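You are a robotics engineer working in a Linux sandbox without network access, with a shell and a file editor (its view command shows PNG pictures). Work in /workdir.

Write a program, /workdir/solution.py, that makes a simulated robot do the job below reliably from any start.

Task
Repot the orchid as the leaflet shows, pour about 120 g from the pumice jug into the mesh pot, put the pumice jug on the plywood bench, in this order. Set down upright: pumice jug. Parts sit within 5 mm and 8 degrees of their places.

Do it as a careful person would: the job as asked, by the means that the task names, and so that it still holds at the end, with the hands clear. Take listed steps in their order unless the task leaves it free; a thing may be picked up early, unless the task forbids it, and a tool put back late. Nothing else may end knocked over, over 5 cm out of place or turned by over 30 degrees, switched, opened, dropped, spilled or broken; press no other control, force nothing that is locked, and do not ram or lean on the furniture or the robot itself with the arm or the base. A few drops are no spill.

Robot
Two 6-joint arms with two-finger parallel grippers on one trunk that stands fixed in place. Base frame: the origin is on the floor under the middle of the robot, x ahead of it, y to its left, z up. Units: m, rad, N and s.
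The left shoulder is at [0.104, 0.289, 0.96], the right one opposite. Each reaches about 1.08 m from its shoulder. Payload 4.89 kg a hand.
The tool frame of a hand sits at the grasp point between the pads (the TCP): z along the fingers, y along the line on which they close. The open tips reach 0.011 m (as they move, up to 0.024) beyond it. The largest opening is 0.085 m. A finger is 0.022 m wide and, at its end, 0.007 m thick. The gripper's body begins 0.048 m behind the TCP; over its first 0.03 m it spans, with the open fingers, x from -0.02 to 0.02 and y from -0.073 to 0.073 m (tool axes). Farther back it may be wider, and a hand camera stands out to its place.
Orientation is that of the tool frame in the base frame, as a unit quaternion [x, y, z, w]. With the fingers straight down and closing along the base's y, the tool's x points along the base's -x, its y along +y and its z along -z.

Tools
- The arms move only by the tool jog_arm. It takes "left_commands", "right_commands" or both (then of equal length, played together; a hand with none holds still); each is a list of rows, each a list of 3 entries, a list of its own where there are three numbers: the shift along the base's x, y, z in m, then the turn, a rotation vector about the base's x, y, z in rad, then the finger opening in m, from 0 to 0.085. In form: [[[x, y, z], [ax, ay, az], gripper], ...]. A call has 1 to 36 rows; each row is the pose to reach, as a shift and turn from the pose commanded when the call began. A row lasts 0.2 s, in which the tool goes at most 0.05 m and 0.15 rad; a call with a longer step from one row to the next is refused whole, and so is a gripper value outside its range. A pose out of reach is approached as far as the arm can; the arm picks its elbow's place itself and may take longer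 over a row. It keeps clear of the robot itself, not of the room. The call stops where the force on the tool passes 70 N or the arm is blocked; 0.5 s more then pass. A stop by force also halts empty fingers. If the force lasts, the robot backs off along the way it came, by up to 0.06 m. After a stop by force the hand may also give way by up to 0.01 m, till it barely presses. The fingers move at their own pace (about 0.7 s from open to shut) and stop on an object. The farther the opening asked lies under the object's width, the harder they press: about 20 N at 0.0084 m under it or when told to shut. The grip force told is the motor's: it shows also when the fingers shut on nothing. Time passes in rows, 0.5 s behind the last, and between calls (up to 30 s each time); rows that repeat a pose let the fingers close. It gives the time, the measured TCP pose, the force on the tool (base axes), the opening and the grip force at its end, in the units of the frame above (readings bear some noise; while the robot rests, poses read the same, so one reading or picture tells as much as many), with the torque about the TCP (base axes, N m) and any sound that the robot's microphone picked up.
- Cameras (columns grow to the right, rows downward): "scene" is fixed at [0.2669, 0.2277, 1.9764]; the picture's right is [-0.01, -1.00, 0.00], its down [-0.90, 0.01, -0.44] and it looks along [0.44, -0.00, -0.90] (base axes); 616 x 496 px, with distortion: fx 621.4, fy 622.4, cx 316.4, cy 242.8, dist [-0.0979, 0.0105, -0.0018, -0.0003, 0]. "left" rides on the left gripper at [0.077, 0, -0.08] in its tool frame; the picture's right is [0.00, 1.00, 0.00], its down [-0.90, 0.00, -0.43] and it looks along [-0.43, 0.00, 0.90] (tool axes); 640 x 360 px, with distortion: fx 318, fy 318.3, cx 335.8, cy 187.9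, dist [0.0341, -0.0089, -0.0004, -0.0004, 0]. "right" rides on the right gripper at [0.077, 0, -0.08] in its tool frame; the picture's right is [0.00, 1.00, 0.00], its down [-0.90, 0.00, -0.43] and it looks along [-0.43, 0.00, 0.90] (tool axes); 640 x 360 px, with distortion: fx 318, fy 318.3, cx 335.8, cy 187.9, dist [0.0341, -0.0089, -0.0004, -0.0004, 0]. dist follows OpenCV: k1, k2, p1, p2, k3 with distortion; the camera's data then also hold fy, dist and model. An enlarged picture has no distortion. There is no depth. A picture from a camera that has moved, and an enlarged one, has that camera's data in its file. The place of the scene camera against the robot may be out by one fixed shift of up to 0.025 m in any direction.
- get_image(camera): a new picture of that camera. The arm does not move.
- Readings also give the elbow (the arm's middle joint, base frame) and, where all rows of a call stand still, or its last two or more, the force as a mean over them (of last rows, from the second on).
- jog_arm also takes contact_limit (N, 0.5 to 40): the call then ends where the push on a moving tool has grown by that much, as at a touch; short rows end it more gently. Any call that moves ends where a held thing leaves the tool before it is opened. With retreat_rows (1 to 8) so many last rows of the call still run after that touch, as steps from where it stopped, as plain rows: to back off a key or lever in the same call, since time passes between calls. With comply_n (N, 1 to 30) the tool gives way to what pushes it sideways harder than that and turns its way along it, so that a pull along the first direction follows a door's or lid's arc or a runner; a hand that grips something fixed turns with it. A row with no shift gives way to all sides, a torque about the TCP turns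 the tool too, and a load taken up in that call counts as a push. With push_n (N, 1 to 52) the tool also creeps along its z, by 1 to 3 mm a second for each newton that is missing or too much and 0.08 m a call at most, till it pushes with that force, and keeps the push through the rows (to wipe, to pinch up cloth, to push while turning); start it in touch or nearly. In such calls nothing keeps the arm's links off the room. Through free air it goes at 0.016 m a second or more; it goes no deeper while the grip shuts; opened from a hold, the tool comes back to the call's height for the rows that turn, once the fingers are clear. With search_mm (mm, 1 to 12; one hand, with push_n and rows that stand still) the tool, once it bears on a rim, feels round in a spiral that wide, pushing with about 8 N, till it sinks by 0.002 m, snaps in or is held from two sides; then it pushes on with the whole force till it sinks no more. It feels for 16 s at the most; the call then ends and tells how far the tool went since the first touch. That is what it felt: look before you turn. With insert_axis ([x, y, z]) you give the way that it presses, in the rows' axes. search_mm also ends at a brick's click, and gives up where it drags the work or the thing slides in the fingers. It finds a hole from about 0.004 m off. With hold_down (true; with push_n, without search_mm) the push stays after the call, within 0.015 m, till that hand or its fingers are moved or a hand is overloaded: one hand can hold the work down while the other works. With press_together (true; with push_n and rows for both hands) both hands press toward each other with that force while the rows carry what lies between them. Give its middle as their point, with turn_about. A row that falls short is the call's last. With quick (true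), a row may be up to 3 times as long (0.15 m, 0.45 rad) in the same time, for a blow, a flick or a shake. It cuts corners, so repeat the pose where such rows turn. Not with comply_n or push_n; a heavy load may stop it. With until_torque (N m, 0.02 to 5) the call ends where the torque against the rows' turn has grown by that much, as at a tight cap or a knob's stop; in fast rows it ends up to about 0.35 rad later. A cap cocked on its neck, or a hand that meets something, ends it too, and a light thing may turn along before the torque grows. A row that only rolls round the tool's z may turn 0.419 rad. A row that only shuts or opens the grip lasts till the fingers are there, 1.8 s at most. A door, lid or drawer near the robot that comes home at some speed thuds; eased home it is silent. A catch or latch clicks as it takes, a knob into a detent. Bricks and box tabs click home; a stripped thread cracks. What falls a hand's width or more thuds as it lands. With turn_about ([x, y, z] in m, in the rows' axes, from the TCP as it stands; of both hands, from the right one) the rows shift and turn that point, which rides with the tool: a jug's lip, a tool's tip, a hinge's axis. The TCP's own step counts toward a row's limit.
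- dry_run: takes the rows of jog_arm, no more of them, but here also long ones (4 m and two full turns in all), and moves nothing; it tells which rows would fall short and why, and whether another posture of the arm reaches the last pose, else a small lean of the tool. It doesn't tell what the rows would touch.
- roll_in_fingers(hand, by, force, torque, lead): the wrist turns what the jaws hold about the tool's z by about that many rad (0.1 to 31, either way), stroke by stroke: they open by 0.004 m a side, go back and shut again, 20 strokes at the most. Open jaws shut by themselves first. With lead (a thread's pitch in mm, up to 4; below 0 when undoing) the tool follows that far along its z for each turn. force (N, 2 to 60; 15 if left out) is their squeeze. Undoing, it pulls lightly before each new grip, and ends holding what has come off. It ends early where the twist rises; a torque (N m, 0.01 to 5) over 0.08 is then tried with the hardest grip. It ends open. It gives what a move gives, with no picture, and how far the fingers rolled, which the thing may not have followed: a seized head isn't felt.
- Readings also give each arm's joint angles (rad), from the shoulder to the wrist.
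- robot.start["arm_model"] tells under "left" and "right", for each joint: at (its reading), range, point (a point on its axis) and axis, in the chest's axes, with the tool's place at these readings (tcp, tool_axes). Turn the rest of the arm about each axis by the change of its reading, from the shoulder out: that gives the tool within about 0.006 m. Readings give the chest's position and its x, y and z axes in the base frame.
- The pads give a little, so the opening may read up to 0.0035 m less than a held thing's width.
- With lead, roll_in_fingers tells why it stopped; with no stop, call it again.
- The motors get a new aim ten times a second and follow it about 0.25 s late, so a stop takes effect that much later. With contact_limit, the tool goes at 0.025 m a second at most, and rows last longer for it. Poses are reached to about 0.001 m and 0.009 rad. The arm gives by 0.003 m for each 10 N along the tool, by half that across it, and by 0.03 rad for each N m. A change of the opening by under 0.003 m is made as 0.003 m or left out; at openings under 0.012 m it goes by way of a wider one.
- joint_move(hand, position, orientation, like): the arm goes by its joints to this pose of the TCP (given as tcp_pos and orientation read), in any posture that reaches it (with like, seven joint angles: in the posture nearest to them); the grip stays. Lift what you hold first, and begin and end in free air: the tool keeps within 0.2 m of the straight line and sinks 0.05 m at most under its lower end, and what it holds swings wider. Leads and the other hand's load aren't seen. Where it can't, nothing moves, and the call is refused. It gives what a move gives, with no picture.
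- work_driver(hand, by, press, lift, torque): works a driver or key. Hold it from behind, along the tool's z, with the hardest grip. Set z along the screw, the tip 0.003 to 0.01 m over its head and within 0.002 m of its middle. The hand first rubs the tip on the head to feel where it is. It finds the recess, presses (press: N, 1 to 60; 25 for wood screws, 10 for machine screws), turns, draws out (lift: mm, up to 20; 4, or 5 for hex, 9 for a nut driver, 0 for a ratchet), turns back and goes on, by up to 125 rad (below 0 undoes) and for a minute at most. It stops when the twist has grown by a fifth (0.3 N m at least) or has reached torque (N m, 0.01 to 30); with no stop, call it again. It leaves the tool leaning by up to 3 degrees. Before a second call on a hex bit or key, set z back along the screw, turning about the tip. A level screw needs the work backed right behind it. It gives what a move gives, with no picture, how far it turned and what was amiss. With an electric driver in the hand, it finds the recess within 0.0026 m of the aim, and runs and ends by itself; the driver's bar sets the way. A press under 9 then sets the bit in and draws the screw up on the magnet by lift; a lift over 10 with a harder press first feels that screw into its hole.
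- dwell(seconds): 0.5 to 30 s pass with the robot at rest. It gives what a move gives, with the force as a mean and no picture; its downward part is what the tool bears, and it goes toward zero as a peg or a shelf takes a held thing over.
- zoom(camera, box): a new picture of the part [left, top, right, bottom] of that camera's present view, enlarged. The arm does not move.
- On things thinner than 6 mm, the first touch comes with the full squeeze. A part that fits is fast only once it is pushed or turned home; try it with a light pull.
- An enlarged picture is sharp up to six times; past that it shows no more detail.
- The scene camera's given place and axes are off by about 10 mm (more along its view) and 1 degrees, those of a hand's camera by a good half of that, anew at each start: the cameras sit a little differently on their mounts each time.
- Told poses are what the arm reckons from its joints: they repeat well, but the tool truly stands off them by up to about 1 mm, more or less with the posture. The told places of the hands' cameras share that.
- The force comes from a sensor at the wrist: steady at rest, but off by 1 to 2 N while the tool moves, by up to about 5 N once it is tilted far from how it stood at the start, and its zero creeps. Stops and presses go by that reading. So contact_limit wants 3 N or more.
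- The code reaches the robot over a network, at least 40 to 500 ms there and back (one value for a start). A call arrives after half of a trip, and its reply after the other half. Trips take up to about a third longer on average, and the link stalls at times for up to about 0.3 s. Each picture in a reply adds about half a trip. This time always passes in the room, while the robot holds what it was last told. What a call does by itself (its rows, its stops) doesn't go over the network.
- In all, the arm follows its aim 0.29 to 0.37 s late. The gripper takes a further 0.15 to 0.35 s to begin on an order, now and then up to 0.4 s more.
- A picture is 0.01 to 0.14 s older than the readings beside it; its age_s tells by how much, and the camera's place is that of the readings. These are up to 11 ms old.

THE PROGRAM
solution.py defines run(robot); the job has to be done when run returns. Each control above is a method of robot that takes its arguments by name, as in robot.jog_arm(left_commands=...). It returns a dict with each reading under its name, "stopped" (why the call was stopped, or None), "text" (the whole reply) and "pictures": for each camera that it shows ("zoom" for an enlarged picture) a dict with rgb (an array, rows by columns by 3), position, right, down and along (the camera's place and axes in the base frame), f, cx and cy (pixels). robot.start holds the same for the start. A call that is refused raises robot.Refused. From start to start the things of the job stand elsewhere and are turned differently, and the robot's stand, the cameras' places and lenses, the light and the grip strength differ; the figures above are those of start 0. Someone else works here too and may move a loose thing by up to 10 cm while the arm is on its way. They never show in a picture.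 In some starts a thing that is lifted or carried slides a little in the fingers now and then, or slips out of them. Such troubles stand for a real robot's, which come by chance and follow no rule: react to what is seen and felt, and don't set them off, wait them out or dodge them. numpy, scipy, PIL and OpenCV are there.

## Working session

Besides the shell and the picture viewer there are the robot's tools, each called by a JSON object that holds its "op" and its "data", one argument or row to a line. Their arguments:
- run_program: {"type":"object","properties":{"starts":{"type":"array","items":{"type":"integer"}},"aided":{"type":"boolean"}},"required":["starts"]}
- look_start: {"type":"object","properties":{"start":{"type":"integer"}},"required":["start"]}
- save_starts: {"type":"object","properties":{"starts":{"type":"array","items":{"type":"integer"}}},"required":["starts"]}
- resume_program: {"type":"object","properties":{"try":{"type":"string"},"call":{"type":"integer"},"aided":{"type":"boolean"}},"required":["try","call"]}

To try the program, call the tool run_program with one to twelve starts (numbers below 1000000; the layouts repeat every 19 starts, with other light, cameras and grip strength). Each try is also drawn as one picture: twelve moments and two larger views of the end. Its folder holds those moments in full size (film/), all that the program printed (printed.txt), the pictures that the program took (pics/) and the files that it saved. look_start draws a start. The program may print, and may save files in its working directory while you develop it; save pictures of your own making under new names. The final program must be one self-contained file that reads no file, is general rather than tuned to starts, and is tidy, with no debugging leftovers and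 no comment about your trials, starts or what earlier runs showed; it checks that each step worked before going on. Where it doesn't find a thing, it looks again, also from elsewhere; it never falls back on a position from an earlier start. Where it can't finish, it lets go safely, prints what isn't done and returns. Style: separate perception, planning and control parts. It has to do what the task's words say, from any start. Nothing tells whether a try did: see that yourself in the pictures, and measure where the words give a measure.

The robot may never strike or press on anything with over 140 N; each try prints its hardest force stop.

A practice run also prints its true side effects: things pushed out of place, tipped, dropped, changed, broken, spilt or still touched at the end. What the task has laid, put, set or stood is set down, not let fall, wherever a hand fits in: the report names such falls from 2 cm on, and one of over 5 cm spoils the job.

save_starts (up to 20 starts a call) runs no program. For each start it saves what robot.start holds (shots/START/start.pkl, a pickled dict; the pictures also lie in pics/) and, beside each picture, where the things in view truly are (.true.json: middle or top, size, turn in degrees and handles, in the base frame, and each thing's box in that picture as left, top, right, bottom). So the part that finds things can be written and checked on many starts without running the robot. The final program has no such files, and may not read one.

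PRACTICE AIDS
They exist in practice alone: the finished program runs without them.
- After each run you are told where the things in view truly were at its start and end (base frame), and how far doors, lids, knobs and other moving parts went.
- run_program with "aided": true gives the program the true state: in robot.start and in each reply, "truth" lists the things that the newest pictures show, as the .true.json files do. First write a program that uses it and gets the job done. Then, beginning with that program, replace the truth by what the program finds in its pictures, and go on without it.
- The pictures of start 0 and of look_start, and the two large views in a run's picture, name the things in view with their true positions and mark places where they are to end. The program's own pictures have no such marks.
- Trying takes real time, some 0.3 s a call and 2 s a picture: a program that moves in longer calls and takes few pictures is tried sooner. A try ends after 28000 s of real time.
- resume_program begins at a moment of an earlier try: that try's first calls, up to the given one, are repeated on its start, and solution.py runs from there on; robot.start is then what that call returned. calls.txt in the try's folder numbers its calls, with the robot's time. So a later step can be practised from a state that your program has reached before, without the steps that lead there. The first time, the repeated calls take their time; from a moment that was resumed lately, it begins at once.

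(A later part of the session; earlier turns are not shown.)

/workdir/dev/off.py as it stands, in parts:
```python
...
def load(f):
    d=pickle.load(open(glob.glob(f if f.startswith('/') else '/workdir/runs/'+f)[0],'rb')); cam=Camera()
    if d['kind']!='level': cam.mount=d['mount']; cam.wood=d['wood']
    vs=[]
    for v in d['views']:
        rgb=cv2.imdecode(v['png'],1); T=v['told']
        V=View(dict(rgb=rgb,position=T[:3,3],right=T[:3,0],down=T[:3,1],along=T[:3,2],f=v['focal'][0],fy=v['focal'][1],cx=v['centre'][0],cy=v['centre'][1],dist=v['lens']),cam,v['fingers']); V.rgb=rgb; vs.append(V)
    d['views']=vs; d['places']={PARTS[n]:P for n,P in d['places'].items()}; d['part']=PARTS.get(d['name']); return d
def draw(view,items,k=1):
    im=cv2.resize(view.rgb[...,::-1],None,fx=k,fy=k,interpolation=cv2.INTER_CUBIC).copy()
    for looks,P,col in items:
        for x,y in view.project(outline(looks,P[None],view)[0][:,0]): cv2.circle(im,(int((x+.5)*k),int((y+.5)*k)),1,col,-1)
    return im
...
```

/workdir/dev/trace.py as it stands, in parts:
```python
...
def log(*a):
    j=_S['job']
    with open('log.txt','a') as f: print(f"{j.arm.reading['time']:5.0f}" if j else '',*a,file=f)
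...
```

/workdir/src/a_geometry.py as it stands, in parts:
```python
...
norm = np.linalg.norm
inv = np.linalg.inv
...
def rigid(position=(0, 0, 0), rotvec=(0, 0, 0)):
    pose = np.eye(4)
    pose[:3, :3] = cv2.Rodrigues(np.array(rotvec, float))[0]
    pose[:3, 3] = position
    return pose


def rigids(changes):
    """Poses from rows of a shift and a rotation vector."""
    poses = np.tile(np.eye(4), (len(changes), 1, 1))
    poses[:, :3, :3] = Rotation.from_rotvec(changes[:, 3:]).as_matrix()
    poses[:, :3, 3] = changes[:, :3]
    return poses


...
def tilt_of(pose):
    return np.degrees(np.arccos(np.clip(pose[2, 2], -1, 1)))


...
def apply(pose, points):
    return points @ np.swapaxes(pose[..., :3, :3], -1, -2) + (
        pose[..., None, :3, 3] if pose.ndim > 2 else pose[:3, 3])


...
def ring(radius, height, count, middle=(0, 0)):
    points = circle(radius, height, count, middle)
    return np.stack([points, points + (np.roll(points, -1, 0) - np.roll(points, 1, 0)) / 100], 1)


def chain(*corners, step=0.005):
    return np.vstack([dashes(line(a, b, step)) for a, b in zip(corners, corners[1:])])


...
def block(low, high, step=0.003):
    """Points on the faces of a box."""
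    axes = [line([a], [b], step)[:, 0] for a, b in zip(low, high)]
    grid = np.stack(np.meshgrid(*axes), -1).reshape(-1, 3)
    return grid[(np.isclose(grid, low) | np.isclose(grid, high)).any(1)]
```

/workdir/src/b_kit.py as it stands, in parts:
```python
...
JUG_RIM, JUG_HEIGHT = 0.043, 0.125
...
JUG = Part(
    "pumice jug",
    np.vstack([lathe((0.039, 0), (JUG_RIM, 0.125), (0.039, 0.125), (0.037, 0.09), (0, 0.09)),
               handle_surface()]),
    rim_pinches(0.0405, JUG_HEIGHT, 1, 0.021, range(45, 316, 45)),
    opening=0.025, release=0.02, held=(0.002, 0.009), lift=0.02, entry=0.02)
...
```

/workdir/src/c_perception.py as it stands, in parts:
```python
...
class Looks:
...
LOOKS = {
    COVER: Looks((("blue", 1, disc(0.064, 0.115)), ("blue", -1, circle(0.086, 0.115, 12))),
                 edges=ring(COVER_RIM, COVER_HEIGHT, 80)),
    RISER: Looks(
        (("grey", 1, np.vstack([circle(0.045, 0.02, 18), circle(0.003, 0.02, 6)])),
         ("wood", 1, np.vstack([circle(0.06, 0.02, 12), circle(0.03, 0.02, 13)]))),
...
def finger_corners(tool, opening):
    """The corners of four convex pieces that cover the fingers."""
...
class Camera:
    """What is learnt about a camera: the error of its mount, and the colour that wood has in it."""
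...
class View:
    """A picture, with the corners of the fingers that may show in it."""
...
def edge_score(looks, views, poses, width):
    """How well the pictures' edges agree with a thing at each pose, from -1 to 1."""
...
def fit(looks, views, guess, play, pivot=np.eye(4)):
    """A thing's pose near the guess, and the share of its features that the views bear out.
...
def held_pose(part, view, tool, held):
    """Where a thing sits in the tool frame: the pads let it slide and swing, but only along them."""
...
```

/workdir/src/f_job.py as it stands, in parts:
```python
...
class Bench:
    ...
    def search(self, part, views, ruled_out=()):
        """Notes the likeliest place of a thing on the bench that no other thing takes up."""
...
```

{"op": "run_program", "data": {
  "starts": [105,103,110,113],
  "aided": true
}}

```text
start 105: the program ran to its end; ended at 524 s after 143 calls; force stops 0; side effects: spilled 127 ml or g; rp jug is still touched; something was spilt; picture: runs/038_start105/film.png
truly, at the start (base frame, m): pot riser middle [0.616, 0.078, 0.75], turned -89.0 degrees; mesh pot middle [0.823, 0.034, 0.793], turned 90.0 degrees; air cone middle [0.548, 0.402, 0.764], turned -74.0 degrees; potbound orchid middle [0.716, 0.42, 0.869], turned -73.0 degrees; green cane middle [0.638, 0.398, 0.846], turned -90.0 degrees; water level gauge middle [0.635, 0.351, 0.791], turned -90.0 degrees; yellow name tag middle [0.636, 0.301, 0.791], turned -90.0 degrees; pumice jug middle [0.627, -0.059, 0.803], turned 73.0 degrees; plywood bench top [0.86, -0.129, 0.74], turned -90.0 degrees
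truly, at the end (base frame, m): pot riser middle [0.616, 0.078, 0.75], turned -89.0 degrees; mesh pot middle [0.823, 0.034, 0.793], turned 90.0 degrees; air cone middle [0.548, 0.402, 0.764], turned -74.0 degrees; potbound orchid middle [0.716, 0.42, 0.869], turned -73.0 degrees; green cane middle [0.638, 0.398, 0.846], turned -90.0 degrees; water level gauge middle [0.635, 0.351, 0.791], turned -90.0 degrees; yellow name tag middle [0.636, 0.301, 0.791], turned -90.0 degrees; pumice jug middle [0.655, 0.072, 0.911], turned 151.0 degrees; plywood bench top [0.86, -0.129, 0.74], turned -90.0 degrees; glazed cover pot middle [0.78, 0.211, 0.798], turned -90.0 degrees; red riser middle [0.65, -0.204, 0.784], turned -90.0 degrees; outgrown clear pot middle [0.717, 0.416, 0.776], turned -73.0 degrees; green riser middle [0.65, -0.256, 0.807], turned -90.0 degrees; yellow mist nozzle middle [0.78, -0.194, 0.755], turned -90.0 degrees; red mist nozzle middle [0.84, -0.194, 0.755], turned -90.0 degrees; blue riser middle [0.65, -0.308, 0.799], turned -90.0 degrees
levels 75.1 24.7 tilt 91

start 103: the program crashed; ended at 420 s after 111 calls; force stops 0; side effects: rp jug tipped; spilled 20 ml or g; rp jug was dropped, not set down; something was spilt; picture: runs/038_start103/film.png
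truly, at the start (base frame, m): pot riser middle [0.501, 0.01, 0.75], turned -35.0 degrees; mesh pot middle [0.708, -0.065, 0.793], turned 175.0 degrees; air cone middle [0.483, 0.226, 0.764], turned -15.0 degrees; potbound orchid middle [0.763, 0.454, 0.869], turned -80.0 degrees; green cane middle [0.538, 0.399, 0.846], turned -90.0 degrees; water level gauge middle [0.535, 0.351, 0.791], turned -90.0 degrees; yellow name tag middle [0.536, 0.301, 0.791], turned -90.0 degrees; pumice jug middle [0.694, 0.069, 0.803], turned -1.0 degrees; plywood bench top [0.76, -0.129, 0.74], turned -90.0 degrees
truly, at the end (base frame, m): pot riser middle [0.524, -0.083, 0.75], turned -66.0 degrees; mesh pot middle [0.708, -0.065, 0.793], turned 175.0 degrees; air cone middle [0.483, 0.226, 0.764], turned -15.0 degrees; potbound orchid middle [0.763, 0.454, 0.869], turned -80.0 degrees; green cane middle [0.538, 0.399, 0.846], turned -90.0 degrees; water level gauge middle [0.535, 0.351, 0.791], turned -90.0 degrees; yellow name tag middle [0.536, 0.301, 0.791], turned -90.0 degrees; pumice jug middle [0.531, 0.08, 0.8], turned -147.0 degrees; plywood bench top [0.76, -0.129, 0.74], turned -90.0 degrees; glazed cover pot middle [0.68, 0.211, 0.798], turned -90.0 degrees; red riser middle [0.55, -0.204, 0.784], turned -90.0 degrees; yellow riser middle [0.55, -0.36, 0.792], turned -90.0 degrees; pressure gauge middle [0.55, -0.412, 0.771], turned -90.0 degrees; blue riser middle [0.55, -0.308, 0.799], turned -90.0 degrees; green riser middle [0.55, -0.256, 0.807], turned -90.0 degrees
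Traceback (most recent call last):
  File "solution.py", line 1593, in run
    arm.travel(np.array(poses)@inv(held)); _hand(robot,job,'peak')
    ~~~~~~~~~~^^^^^^^^^^^^^^^^^^^^^^^^^^^
  File "solution.py", line 1077, in travel
    raise Failed(f"the arm did not get through ({self.reading['stopped'] or 'it fell short'})")
<run_path>.Failed: the arm did not get through (stopped in row 10 (left hand): the held thing left the tool; the commanded pose is now the measured one)

start 110: the program ran to its end; ended at 536 s after 156 calls; force stops 0; side effects: spilled 137 ml or g; rp jug is still touched; something was spilt; picture: runs/038_start110/film.png
truly, at the start (base frame, m): pot riser middle [0.677, 0.228, 0.75], turned -95.0 degrees; mesh pot middle [0.846, 0.064, 0.793], turned 105.0 degrees; air cone middle [0.741, 0.429, 0.764], turned 47.0 degrees; potbound orchid middle [0.834, 0.5, 0.869], turned -99.0 degrees; green cane middle [0.688, 0.448, 0.846], turned -90.0 degrees; water level gauge middle [0.685, 0.401, 0.791], turned -90.0 degrees; yellow name tag middle [0.686, 0.351, 0.791], turned -90.0 degrees; pumice jug middle [0.676, -0.045, 0.803], turned -150.0 degrees; plywood bench top [0.91, -0.079, 0.74], turned -90.0 degrees
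truly, at the end (base frame, m): pot riser middle [0.677, 0.228, 0.75], turned -95.0 degrees; mesh pot middle [0.846, 0.064, 0.793], turned 105.0 degrees; air cone middle [0.741, 0.429, 0.764], turned 47.0 degrees; potbound orchid middle [0.834, 0.5, 0.869], turned -99.0 degrees; green cane middle [0.688, 0.448, 0.846], turned -90.0 degrees; water level gauge middle [0.685, 0.401, 0.791], turned -90.0 degrees; yellow name tag middle [0.686, 0.351, 0.791], turned -90.0 degrees; pumice jug middle [0.697, 0.168, 0.964], turned 161.0 degrees; plywood bench top [0.91, -0.079, 0.74], turned -90.0 degrees; glazed cover pot middle [0.83, 0.261, 0.798], turned -90.0 degrees; red riser middle [0.7, -0.154, 0.784], turned -90.0 degrees; green riser middle [0.7, -0.206, 0.807], turned -90.0 degrees; yellow mist nozzle middle [0.83, -0.144, 0.755], turned -90.0 degrees; outgrown clear pot middle [0.833, 0.496, 0.776], turned -99.0 degrees
levels 76.0 16.8 tilt 98

start 113: the program ran to its end; ended at 332 s after 100 calls; force stops 0; side effects: spilled 139 ml or g; rp jug is still touched; something was spilt; picture: runs/038_start113/film.png
truly, at the start (base frame, m): pot riser middle [0.719, 0.075, 0.75], turned -176.0 degrees; mesh pot middle [0.958, -0.054, 0.793], turned -156.0 degrees; air cone middle [0.659, 0.375, 0.764], turned -28.0 degrees; potbound orchid middle [0.83, 0.377, 0.869], turned -71.0 degrees; green cane middle [0.738, 0.349, 0.846], turned -90.0 degrees; water level gauge middle [0.735, 0.301, 0.791], turned -90.0 degrees; yellow name tag middle [0.736, 0.251, 0.791], turned -90.0 degrees; pumice jug middle [0.779, -0.056, 0.803], turned 88.0 degrees; plywood bench top [0.96, -0.179, 0.74], turned -90.0 degrees; green riser middle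 [0.75, -0.306, 0.807], turned -90.0 degrees; red riser middle [0.75, -0.254, 0.784], turned -90.0 degrees; blue riser middle [0.75, -0.358, 0.799], turned -90.0 degrees
truly, at the end (base frame, m): pot riser middle [0.719, 0.075, 0.75], turned -176.0 degrees; mesh pot middle [0.958, -0.054, 0.793], turned -156.0 degrees; air cone middle [0.659, 0.375, 0.764], turned -28.0 degrees; potbound orchid middle [0.83, 0.377, 0.869], turned -71.0 degrees; green cane middle [0.738, 0.349, 0.846], turned -90.0 degrees; water level gauge middle [0.735, 0.301, 0.791], turned -90.0 degrees; yellow name tag middle [0.736, 0.251, 0.791], turned -90.0 degrees; pumice jug middle [0.75, 0.027, 0.897], turned 152.0 degrees; plywood bench top [0.96, -0.179, 0.74], turned -90.0 degrees; glazed cover pot middle [0.88, 0.161, 0.798], turned -90.0 degrees; red riser middle [0.75, -0.254, 0.784], turned -90.0 degrees; green riser middle [0.75, -0.306, 0.807], turned -90.0 degrees; outgrown clear pot middle [0.831, 0.373, 0.776], turned -71.0 degrees; yellow mist nozzle middle [0.88, -0.244, 0.755], turned -90.0 degrees; red mist nozzle middle [0.94, -0.244, 0.755], turned -90.0 degrees; blue riser middle [0.75, -0.358, 0.799], turned -90.0 degrees
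levels 72.6 21.3 tilt 89
```

```bash
cd /workdir/runs; for d in 038*; do echo == $d; grep -v "rim\|carried\| level" $d/log.txt; done
```

```text
== 038_start103
    6 pot [620.  61. 870.]
   54   lower pumice jug [0. 0.] free False h 0.7 [-0.4 -0.2  0.7]
   75 force 0.0 22.3 0.0109
   76 force 0.001 22.6 0.0109
   78 force 0.0 23.5 0.0109
   78     taken tilt told 0.3 true 0 shift(tool) [ 0.3 -0.6  0.1] w 0.0109
  108     up tilt told 38.2 true 38 shift(tool) [ 0.3 -0.6  0.1] w 0.0109
  108 roll 160 rock 45
  170     peak tilt told 77.7 true 67 shift(tool) [-6.1  2.4  9.2] w 0.0112
  195 ROUND 78 61.6
  195     up tilt told 37.9 true 34 shift(tool) [-3.  -1.7  8.7] w 0.0109
  257     peak tilt told 81.7 true 69 shift(tool) [-7.2  0.8 13.5] w 0.0109
  282 ROUND 82 61.2
  282     up tilt told 38.1 true 33 shift(tool) [-1.9 -2.3 11.9] w 0.0112
  345     peak tilt told 84.5 true 76 shift(tool) [-2.4  1.  13.2] w 0.0109
  370 ROUND 85 61.4
  370     up tilt told 38.3 true 30 shift(tool) [  4.  -10.8  11.3] w 0.0115
== 038_start105
    5 pot [620.  61. 870.]
   38   lower pumice jug [0. 0.] free False h 0.9 [ 0.4 -0.1  0.9]
   58 force 0.0 31.0 0.0109
   59 force 0.001 30.6 0.0109
   60 force 0.0 30.2 0.0109
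   60     taken tilt told 0.3 true 0 shift(tool) [-0.2  0.6  0.5] w 0.0109
   87     up tilt told 7.1 true 7 shift(tool) [-0.2  0.1 -0.5] w 0.0109
   87 roll 180 rock 45
  149     peak tilt told 77.7 true 76 shift(tool) [-1.3  0.2  2.6] w 0.0109
  174 ROUND 78 75.1
  174     up tilt told 7.1 true 6 shift(tool) [ 5.6 -0.  -1.1] w 0.0109
  236     peak tilt told 81.8 true 87 shift(tool) [5.9 0.4 0.1] w 0.0109
  260 ROUND 82 62.6
  260     up tilt told 7.0 true 6 shift(tool) [ 6.  -0.3 -0.1] w 0.0109
  323     peak tilt told 85.0 true 90 shift(tool) [5.6 0.5 0.1] w 0.0109
  348 ROUND 85 44.9
  348     up tilt told 7.0 true 6 shift(tool) [ 5.7  0.2 -1.3] w 0.0109
  410     peak tilt told 87.8 true 91 shift(tool) [ 4.4 -0.   2.9] w 0.0109
  435 ROUND 88 33.1
  435     up tilt told 7.0 true 7 shift(tool) [2.4 0.2 5.5] w 0.0109
  498     peak tilt told 90.9 true 91 shift(tool) [6.  1.2 6.4] w 0.0109
  523 ROUND 91 24.7
  523     up tilt told 6.9 true 7 shift(tool) [ 7.  -0.1  6. ] w 0.0109
== 038_start110
    6 pot [660. 161. 870.]
   33   lower pumice jug [0. 0.] free False h 1.5 [-0.2  0.1  1.5]
   53 force 0.0 38.9 0.0109
   55 force 0.001 38.5 0.0109
   56 force 0.0 39.4 0.0109
   56     taken tilt told 0.1 true 0 shift(tool) [ 0.3 -0.3  0.1] w 0.0109
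   83     up tilt told 30.1 true 30 shift(tool) [ 0.2 -0.1  0.2] w 0.0109
   83 roll 180 rock 35
  133     peak tilt told 81.8 true 82 shift(tool) [ 0.7 -0.3  0.6] w 0.0109
  158 ROUND 82 76.0
  158     up tilt told 30.1 true 30 shift(tool) [ 0.3  0.1 -0.1] w 0.0109
  208     peak tilt told 85.8 true 86 shift(tool) [ 0.6 -0.2  0.1] w 0.0109
  233 ROUND 86 72.3
  233     up tilt told 29.9 true 30 shift(tool) [ 1.  -0.8  0.1] w 0.0109
  283     peak tilt told 88.9 true 89 shift(tool) [ 1.  -0.4  0.7] w 0.0109
  308 ROUND 89 64.7
  308     up tilt told 30.1 true 30 shift(tool) [ 0.8 -0.2  0.6] w 0.0109
  358     peak tilt told 91.8 true 92 shift(tool) [ 0.9 -0.3  1.1] w 0.0109
  383 ROUND 92 52.7
  383     up tilt told 30.1 true 30 shift(tool) [ 1.2 -0.6  1.2] w 0.0109
  433     peak tilt told 95.1 true 95 shift(tool) [ 1.4 -0.6  1.1] w 0.0109
  458 ROUND 95 34.7
  458     up tilt told 30.0 true 30 shift(tool) [ 1.7 -0.7  1.2] w 0.0109
  509     peak tilt told 97.9 true 98 shift(tool) [ 1.7 -0.4  1.9] w 0.0109
  534 ROUND 98 16.8
  534     up tilt told 30.0 true 30 shift(tool) [ 1.1 -0.3  1.1] w 0.0109
== 038_start113
    6 pot [700.  61. 870.]
   42   lower pumice jug [0. 0.] free False h 1.5 [0.2 0.5 1.5]
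   65 force 0.0 35.0 0.0107
   66 force 0.001 34.9 0.0107
   68 force 0.0 34.3 0.0107
   68     taken tilt told 0.3 true 0 shift(tool) [-0.7 -0.7 -0.2] w 0.0107
   97     up tilt told 8.5 true 9 shift(tool) [-0.5 -1.1 -0.2] w 0.0107
   97 roll 170 rock 35
  149     peak tilt told 82.2 true 82 shift(tool) [ 0.9  0.1 -0.3] w 0.0107
  175 ROUND 82 72.6
  175     up tilt told 8.8 true 6 shift(tool) [ 8.4 -0.9  0.3] w 0.0107
  226     peak tilt told 86.1 true 95 shift(tool) [14.6 -0.2 -2.5] w 0.0107
  253 ROUND 86 32.5
  253     up tilt told 8.7 true 7 shift(tool) [13.9 -0.8 -1.1] w 0.0107
  304     peak tilt told 89.0 true 98 shift(tool) [20.4 -0.5 -1.7] w 0.0107
  330 ROUND 89 21.3
  330     up tilt told 8.6 true 8 shift(tool) [20.1 -0.1 -1.2] w 0.0107
```

```bash
cd /workdir/runs && ls 038_start113/pics | grep -v json | tr '\n' ' ' | cut -c1-900; python3 - <<'E'
import cv2,glob,numpy as np
rows=[]
for d,ks in (('038_start113',(-7,-6,-5,-2)),('038_start103',(-7,-6,-3,-2))):
    F=sorted(glob.glob(d+'/pics/*left.png')); print(len(F))
    ims=[cv2.imread(F[k])[:,150:520] for k in ks]
    rows.append(np.hstack(ims))
cv2.imwrite('/workdir/pics/t1.png',np.vstack(rows))
E
```

```text
000_left.png 000_right.png 000_scene.png 004_scene.png 005_left.png 006_scene.png 007_left.png 022_scene.png 023_left.png 034_left.png 038_zoom.png 040_zoom.png 043_zoom.png 049_zoom.png 052_zoom.png 054_zoom.png 055_left.png 069_left.png 077_zoom.png 079_zoom.png 081_zoom.png 082_left.png 093_left.png 101_zoom.png 103_zoom.png 105_zoom.png 106_left.png 117_left.png 124_zoom.png 126_zoom.png 128_zoom.png 129_left.png 
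12
12
```

View /workdir/pics/t1.png

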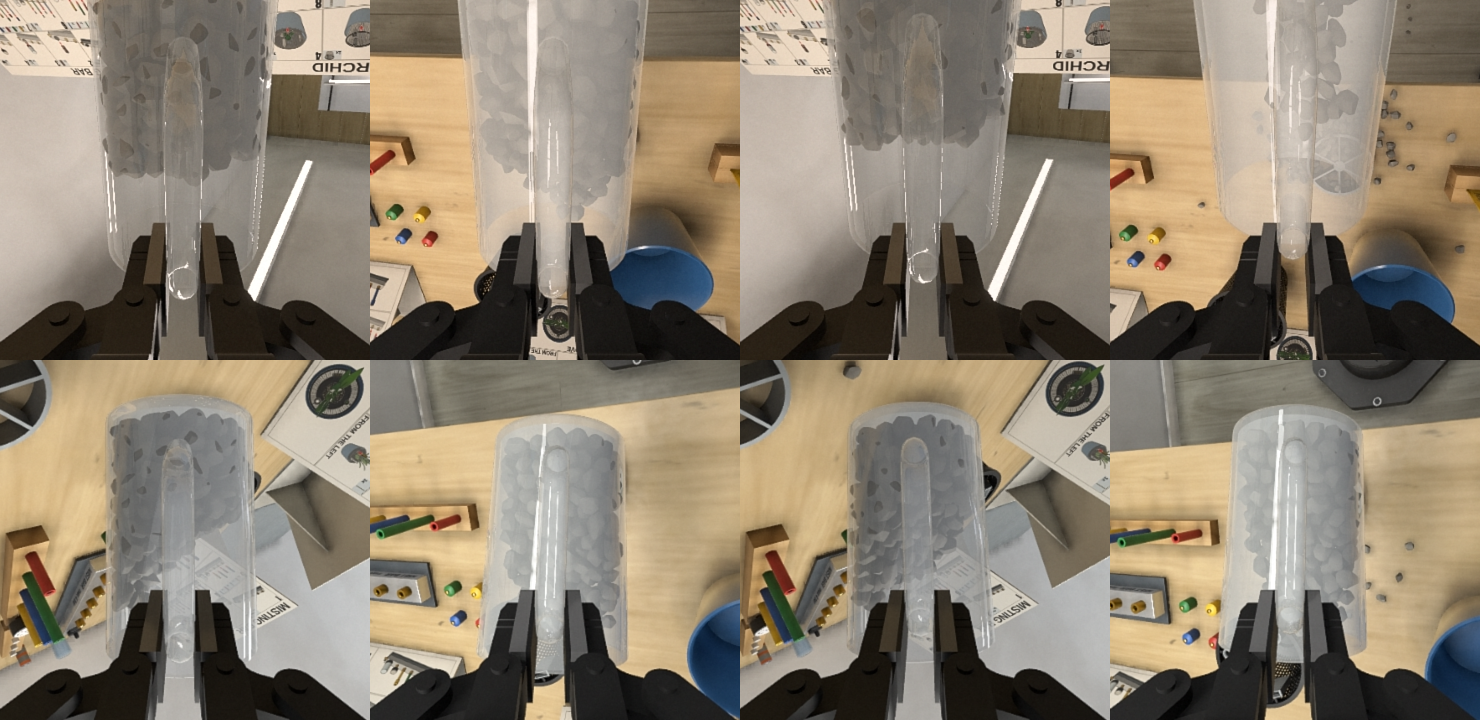

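```bash
cd /workdir/runs && ls 038_start110/pics | grep left.png | tr '\n' ' '; cat 038_start110/pics/$(ls 038_start110/pics | grep left.json | tail -2 | head -1); python3 - <<'E'
import cv2,glob,numpy as np
ims=[]
for d,k in (('038_start110',-8),('038_start105',-6)):
    F=sorted(glob.glob(d+'/pics/*left.png'))
    ims.append(cv2.resize(cv2.imread(F[k])[:330,200:470],None,fx=2.7,fy=2.7,interpolation=cv2.INTER_CUBIC))
cv2.imwrite('/workdir/pics/t1.png',np.hstack(ims))
E
```

```text
000_left.png 005_left.png 007_left.png 022_left.png 033_left.png 054_left.png 068_left.png 081_left.png 093_left.png 105_left.png 116_left.png 129_left.png 139_left.png 151_left.png 161_left.png 173_left.png 183_left.png 195_left.png {"position": [0.5548, 0.1568, 1.2023], "right": [-0.0038, 1.0, -0.0009], "down": [0.9912, 0.0039, 0.1318], "along": [0.1318, -0.0003, -0.9913], "f": 318.0, "cx": 335.8, "cy": 187.9, "fy": 318.3, "dist": [0.0341, -0.0089, -0.0004, -0.0004, 0], "model": "radial", "age_s": 0.023}
```

View /workdir/pics/t1.png

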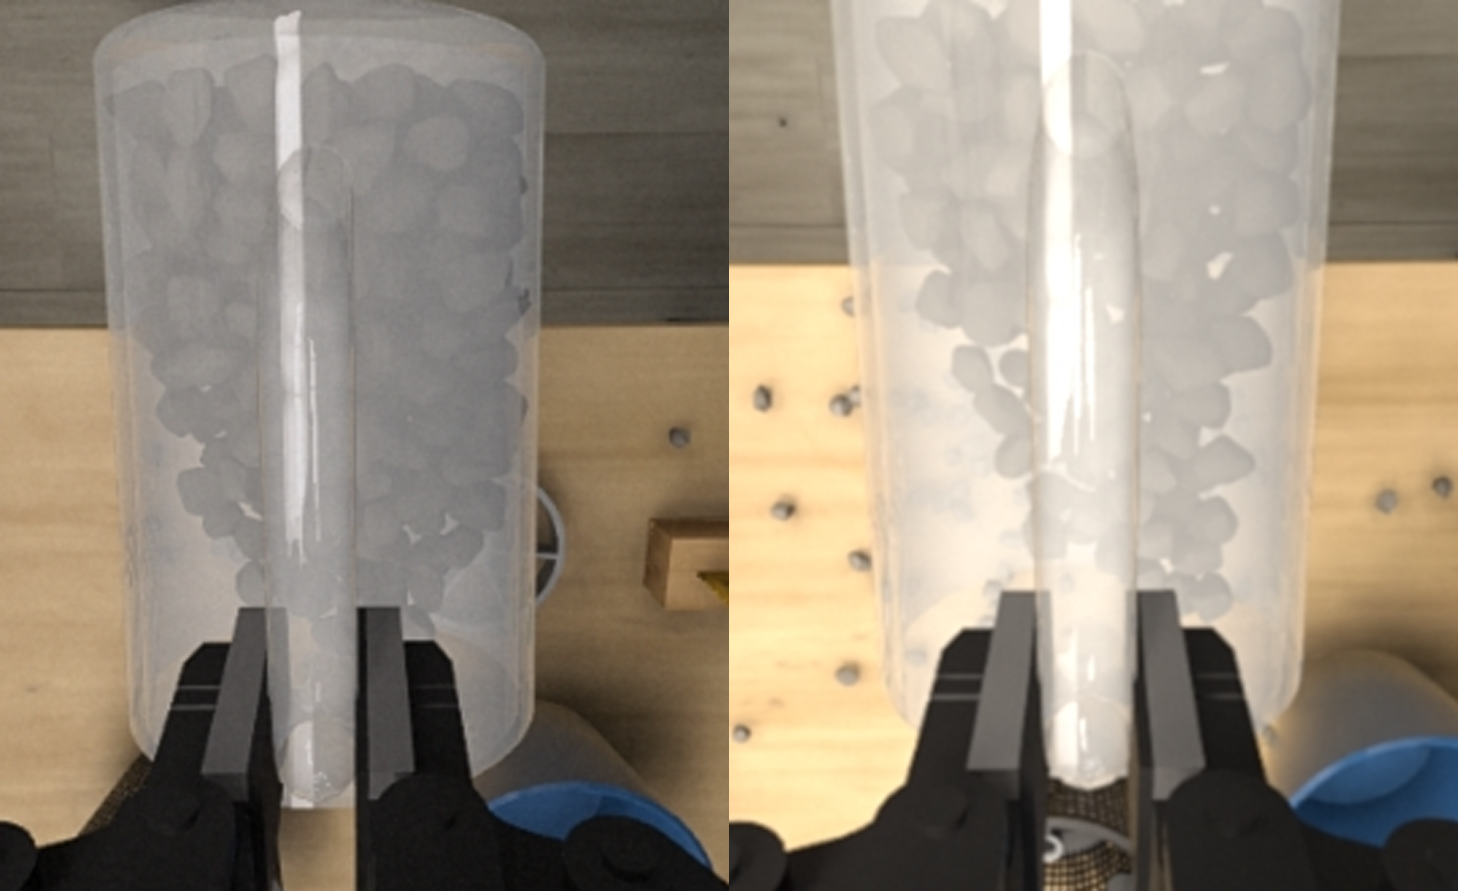

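```bash
cd /workdir/dev && cat > t_jug.py <<'E'
from off import *
import json,re
def cases():
    for run in ('037_start103','037_start110','038_start103','038_start105','038_start110','038_start113'):
        R='/workdir/runs/'+run; d=load(run+'/d*level*'); ds=sorted(glob.glob(R+'/d*level*')); d=load(ds[0]); held=inv(d['tool'])@d['jugs'][-1]
        cam=Camera(); m=glob.glob('/workdir/runs/034_start'+run[-3:]+'/d002*')
        if m: cam.mount=load(m[0])['mount']
        lens=rigid([0.077,0,-0.08])@np.block([[np.column_stack([[0,1,0],[-np.cos(.4468),0,-np.sin(.4468)],[-np.sin(.4468),0,np.cos(.4468)]]),np.zeros((3,1))],[np.zeros((1,3)),1]])
        L=[l for l in open(R+'/log.txt') if 'tilt told' in l]; F=sorted(glob.glob(R+'/pics/*left.png'))[-len(L):]
        for l,f in zip(L,F):
            j=json.load(open(f[:-3]+'json')); j['rgb']=cv2.imread(f)[...,::-1]; v=View(j,cam); v.rgb=j['rgb']; tool=v.told@inv(lens); v.fingers=finger_corners(tool,0.0109)
            m=re.search(r'(\w+) tilt told ([\d.]+) true (\d+) shift\(tool\) \[([^\]]*)\]',l)
            yield run,m.group(1),float(m.group(3))-float(m.group(2)),np.array(m.group(4).split(),float),v,tool,held
if __name__=='__main__':
    ims=[]
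    for run,tag,dt,sh,v,tool,held in cases():
        if tag!='peak': continue
        seen,su=held_pose(JUG,v,tool,held); c=np.array([0.019,0,0.0625])
        print(run,tag,'true',round(dt),sh,'| fit',round(tilt_of(tool@seen)-tilt_of(tool@held),1),(apply(seen,c)-apply(held,c))*1000,round(su,2))
        ims.append(draw(v,[(LOOKS[JUG],tool@seen,(0,0,255))],2)[:660,380:960])
    cv2.imwrite('/workdir/pics/t1.png',np.hstack([ims[k] for k in (10,14,19)]))
E
python3 t_jug.py
```

```text
037_start103 peak true 0 [-0.1  2.6  2.3] | fit -0.2 [-3.6  2.9  0.2] 0.63
037_start103 peak true 2 [0.8 4.6 6.3] | fit 2.3 [0.3 2.2 0.2] 0.41
037_start103 peak true 2 [0.5 4.  8.4] | fit 3.5 [4.4 1.6 1.7] 0.4
037_start103 peak true 2 [0.3 1.6 8.4] | fit 0.4 [0.5 0.9 1.1] 0.39
037_start103 peak true 4 [ 3.2 -2.2  9.3] | fit 2.4 [ 0.3 -0.1  0.6] 0.67
037_start110 peak true 2 [ 2.1 -3.  -1.2] | fit 1.5 [ 2.3 -1.4 -0.1] 0.25
037_start110 peak true 3 [ 3.1 -4.2 -0.3] | fit 0.5 [ 3.4 -0.9  0.7] 0.36
037_start110 peak true 3 [ 3.5 -3.4 -0.6] | fit 0.8 [ 3.8 -2.   0.7] 0.34
037_start110 peak true 3 [ 3.8 -3.4 -0.3] | fit 0.7 [ 4.4 -2.1  0.8] 0.33
037_start110 peak true 3 [ 3.1 -2.7  0.2] | fit 0.8 [ 4.6 -2.4  1.3] 0.28
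038_start103 peak true -11 [-6.1  2.4  9.2] | fit 3.5 [9.5 0.1 3.6] 0.37
038_start103 peak true -13 [-7.2  0.8 13.5] | fit 5.5 [-0.6  1.   0.2] 0.27
038_start103 peak true -8 [-2.4  1.  13.2] | fit 3.3 [ 8.2 -0.6  2.2] 0.37
038_start105 peak true -2 [-1.3  0.2  2.6] | fit -1.6 [5.2 0.4 4.3] 0.44
038_start105 peak true 5 [5.9 0.4 0.1] | fit 4.3 [ 5.8  0.2 -1.3] 0.55
038_start105 peak true 5 [5.6 0.5 0.1] | fit 4.6 [ 5.5  0.2 -1. ] 0.54
038_start105 peak true 3 [ 4.4 -0.   2.9] | fit 2.1 [4.6 0.5 1.3] 0.58
038_start105 peak true 0 [6.  1.2 6.4] | fit -0.1 [3.8 0.3 4.6] 0.56
038_start110 peak true 0 [ 0.7 -0.3  0.6] | fit 4.2 [ 1.8 -2.5 -4.9] 0.26
038_start110 peak true 0 [ 0.6 -0.2  0.1] | fit 3.1 [ 2.3 -1.4 -3.4] 0.35
038_start110 peak true 0 [ 1.  -0.4  0.7] | fit -3.7 [-2.7 -5.   0.9] 0.47
038_start110 peak true 0 [ 0.9 -0.3  1.1] | fit 0.8 [ 4.3 -3.5  0.3] 0.26
038_start110 peak true 0 [ 1.4 -0.6  1.1] | fit 3.5 [ 0.9 -3.8 -2.5] 0.31
038_start110 peak true 0 [ 1.7 -0.4  1.9] | fit 3.2 [ 1.6 -3.7 -2.4] 0.33
038_start113 peak true 0 [ 0.9  0.1 -0.3] | fit -0.2 [ 1.  -1.1  4.9] 0.51
038_start113 peak true 9 [14.6 -0.2 -2.5] | fit 7.5 [11.5 -0.1 -1.7] 0.39
038_start113 peak true 9 [20.4 -0.5 -1.7] | fit -2.0 [-9.  -0.5  1.2] 0.37
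```

View /workdir/pics/t1.png

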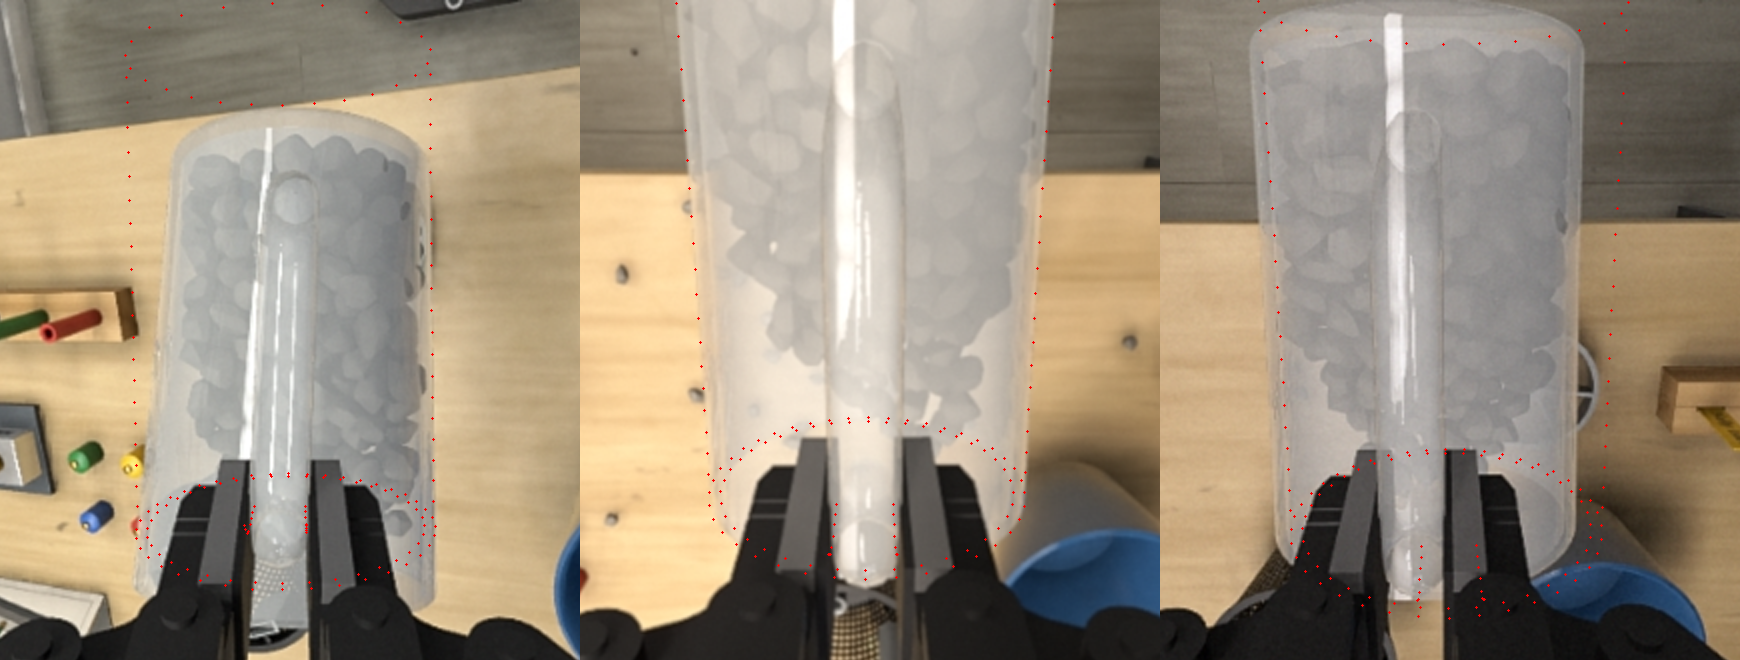

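```bash
cd /workdir/dev && cat > t1.py <<'E'
from t_jug import *
ims=[]
for run,tag,dt,sh,v,tool,held in cases():
    if (run,tag) in (('038_start103','taken'),('037_start103','peak')) and abs(sh[2])<3:
        L=replace(LOOKS[JUG],edges=np.vstack([LOOKS[JUG].edges]+[chain((0.0745,y,0.093),(0.0745,y,0.04),(0.042,y,0.025)) for y in (-.0055,.0055)]))
        ims.append(draw(v,[(L,tool@held,(0,0,255))],3)[:1000,620:1380])
cv2.imwrite('/workdir/pics/t1.png',np.hstack(ims))
E
python3 t1.py
```

```text
(no output)
```

View /workdir/pics/t1.png

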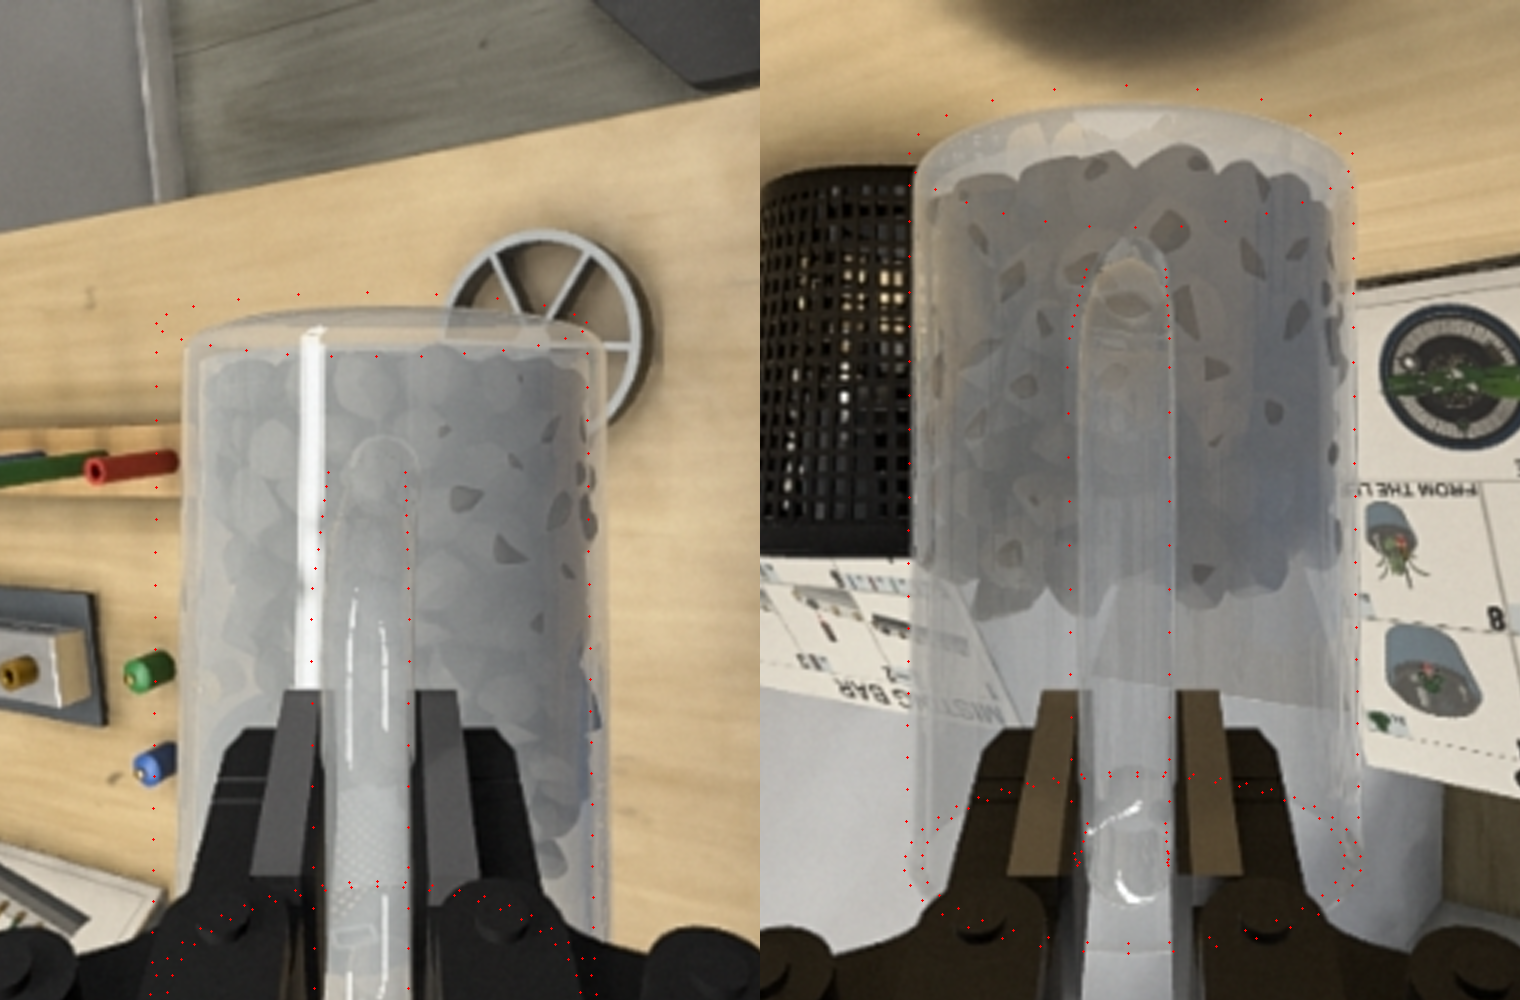

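```bash
cd /workdir/dev && cat > t1.py <<'E'
from t_jug import *
import itertools
def walls(*ends): return ends
def mk(inner,bar,near):
    E=[ring(JUG_RIM,JUG_HEIGHT,40),ring(0.039,0.001,40)]
    if bar: E+=[chain((0.0745,y,0.093),(0.0745,y,0.04),step=0.006) for y in (-.005,.005)]
    return Looks((),edges=np.vstack(E),shaft=((0.039,0.002),(0.0425,0.12)))
C=[c for c in cases() if c[0][-3:] in('103','105')]
def held2(L,v,tool,held):
    pads=inv(held)@rigid(0.011*Z)
    G=np.array([(x,0,z,0,np.radians(a),0) for x in np.arange(-10,16.1,2)/1000 for z in np.arange(-4,16.1,2)/1000 for a in np.arange(-15,15.1,1.5)])
    P=tool@held@pads@rigids(G)@inv(pads); s=edge_score(L,[v],P,0.0014); out=[]
    for k in range(3):
        i=s.argmax(); s[norm((G-G[i])/[.004,1,.004,1,.06,1],axis=1)<1]=-1
        p,su=fit(L,[v],P[i],np.r_[0.0015,0.001,0.0015,np.radians([1.5,1.5,1.5])],pads); out.append((edge_score(L,[v],p[None],0.0007)[0],p,su))
    sc,p,su=max(out,key=lambda r:r[0]); return inv(tool)@p,su,sc
for name,L in (('bar',mk(0,1,0)),('nobar',mk(0,0,0))):
  print(name); t=time.time()
  for run,tag,dt,sh,v,tool,held in C:
    seen,su,sc=held2(L,v,tool,held); c=np.array([0.019,0,0.0625])
    print(run[:3],run[-3:],tag,'true',round(dt),sh[[0,2]],'| fit',round(tilt_of(tool@seen)-tilt_of(tool@held),1),((apply(seen,c)-apply(held,c))*1000)[[0,2]],round(su,2),round(sc,2))
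  print((time.time()-t)/len(C))
E
python3 t1.py
```

```text
bar
037 103 taken true 0 [-0.5 -0.2] | fit 12.0 [7.8 6.1] 0.48 0.21
037 103 up true 0 [-0.5  0.7] | fit 0.2 [-0.9  2.2] 0.41 0.13
037 103 peak true 0 [-0.1  2.3] | fit 1.8 [-3.2  9.5] 0.55 0.2
037 103 up true 3 [3.2 4.1] | fit 6.3 [ 2. 18.] 0.34 0.12
037 103 peak true 2 [0.8 6.3] | fit 7.5 [-2.9 15.8] 0.65 0.2
037 103 up true 2 [1.8 6.3] | fit 4.3 [-5.4 15.8] 0.41 0.09
037 103 peak true 2 [0.5 8.4] | fit 7.7 [-0.3 16. ] 0.5 0.22
037 103 up true 2 [-0.1  8.2] | fit -1.0 [-1.4 15.9] 0.64 0.18
037 103 peak true 2 [0.3 8.4] | fit 7.2 [-1.2 12.4] 0.6 0.22
037 103 up true 3 [2.3 8.8] | fit 2.7 [ 1.6 10.8] 0.54 0.21
037 103 peak true 4 [3.2 9.3] | fit 8.8 [ 0.8 16.3] 0.57 0.24
037 103 up true 4 [3.3 9.2] | fit 2.0 [3.1 8. ] 0.55 0.19
038 103 taken true 0 [0.3 0.1] | fit 13.8 [ 6.5 -1.5] 0.46 0.19
038 103 up true 0 [0.3 0.1] | fit -3.6 [-5.3 17.3] 0.51 0.2
038 103 peak true -11 [-6.1  9.2] | fit -3.3 [-9.8 17.9] 0.42 0.19
038 103 up true -4 [-3.   8.7] | fit -6.9 [-2.4 17.4] 0.61 0.22
038 103 peak true -13 [-7.2 13.5] | fit -14.2 [-9.1 16.4] 0.58 0.25
038 103 up true -5 [-1.9 11.9] | fit -5.2 [-1.5 18.5] 0.51 0.22
038 103 peak true -8 [-2.4 13.2] | fit -12.0 [-3.6 16.5] 0.63 0.26
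038 103 up true -8 [ 4.  11.3] | fit 3.4 [20.  10.9] 0.34 0.09
038 105 taken true 0 [-0.2  0.5] | fit 10.7 [-4.7  7.3] 0.48 0.19
038 105 up true 0 [-0.2 -0.5] | fit 9.2 [-4.1  5. ] 0.45 0.2
038 105 peak true -2 [-1.3  2.6] | fit -2.0 [5.1 5.2] 0.48 0.18
038 105 up true -1 [ 5.6 -1.1] | fit 8.0 [-0.9  7.5] 0.45 0.18
038 105 peak true 5 [5.9 0.1] | fit 3.4 [11.5 11.7] 0.49 0.16
038 105 up true -1 [ 6.  -0.1] | fit 7.8 [ 3.9 10. ] 0.4 0.17
038 105 peak true 5 [5.6 0.1] | fit 0.8 [6.2 4. ] 0.51 0.17
038 105 up true -1 [ 5.7 -1.3] | fit 9.9 [-3.2  3.7] 0.35 0.17
038 105 peak true 3 [4.4 2.9] | fit 1.7 [2.5 0.6] 0.66 0.19
038 105 up true 0 [2.4 5.5] | fit 10.3 [-3.5 10.4] 0.51 0.19
038 105 peak true 0 [6.  6.4] | fit 0.8 [10.7  6.9] 0.67 0.18
038 105 up true 0 [7. 6.] | fit 9.4 [ 2.6 12. ] 0.58 0.21
0.6949480623006821
nobar
037 103 taken true 0 [-0.5 -0.2] | fit 12.2 [8.5 1.9] 0.57 0.22
037 103 up true 0 [-0.5  0.7] | fit 0.5 [-0.5  2.2] 0.4 0.16
037 103 peak true 0 [-0.1  2.3] | fit 3.0 [-4.6  9.1] 0.61 0.22
037 103 up true 3 [3.2 4.1] | fit 6.7 [ 2.6 15.1] 0.41 0.12
037 103 peak true 2 [0.8 6.3] | fit 7.6 [-2.7 14.6] 0.62 0.21
037 103 up true 2 [1.8 6.3] | fit 6.4 [3.2 2.6] 0.44 0.1
037 103 peak true 2 [0.5 8.4] | fit 7.7 [-0.2 15.5] 0.57 0.24
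037 103 up true 2 [-0.1  8.2] | fit 2.5 [-0.2  8.8] 0.55 0.18
037 103 peak true 2 [0.3 8.4] | fit 12.6 [ 5.3 -2.6] 0.68 0.27
037 103 up true 3 [2.3 8.8] | fit 2.7 [ 1.5 11.2] 0.57 0.23
037 103 peak true 4 [3.2 9.3] | fit 8.8 [ 1.4 12.8] 0.65 0.27
037 103 up true 4 [3.3 9.2] | fit 1.7 [3.2 7.9] 0.62 0.21
038 103 taken true 0 [0.3 0.1] | fit 16.1 [ 4.2 -0. ] 0.36 0.2
038 103 up true 0 [0.3 0.1] | fit -3.8 [-5.  17.7] 0.5 0.19
038 103 peak true -11 [-6.1  9.2] | fit -4.0 [-9.8 17.4] 0.45 0.17
038 103 up true -4 [-3.   8.7] | fit -5.0 [-3.7 19.2] 0.57 0.2
038 103 peak true -13 [-7.2 13.5] | fit -14.3 [-9.1 16.4] 0.59 0.23
038 103 up true -5 [-1.9 11.9] | fit 4.3 [ 2.1 13.6] 0.38 0.15
038 103 peak true -8 [-2.4 13.2] | fit 3.9 [ 6.3 10.5] 0.33 0.1
038 103 up true -8 [ 4.  11.3] | fit 6.0 [16.7 -0. ] 0.28 0.09
038 105 taken true 0 [-0.2  0.5] | fit 9.0 [-6.5  5.7] 0.52 0.17
038 105 up true 0 [-0.2 -0.5] | fit 8.7 [-4.9  8.2] 0.46 0.19
038 105 peak true -2 [-1.3  2.6] | fit -1.2 [-5.7  1.3] 0.47 0.17
038 105 up true -1 [ 5.6 -1.1] | fit 9.1 [-5.7  4.7] 0.48 0.18
038 105 peak true 5 [5.9 0.1] | fit -2.4 [ 1.4 11.4] 0.3 0.12
038 105 up true -1 [ 6.  -0.1] | fit 8.4 [ 5.3 10.2] 0.4 0.15
038 105 peak true 5 [5.6 0.1] | fit 1.5 [7.  3.8] 0.52 0.15
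038 105 up true -1 [ 5.7 -1.3] | fit 7.8 [-5.2  3.1] 0.39 0.16
038 105 peak true 3 [4.4 2.9] | fit 1.9 [2.2 0.5] 0.63 0.18
038 105 up true 0 [2.4 5.5] | fit 10.2 [-3.6 10.4] 0.5 0.18
038 105 peak true 0 [6.  6.4] | fit 0.8 [2.9 4.9] 0.55 0.16
038 105 up true 0 [7. 6.] | fit 9.5 [ 2.8 11.3] 0.56 0.19
0.6300216019153595
```

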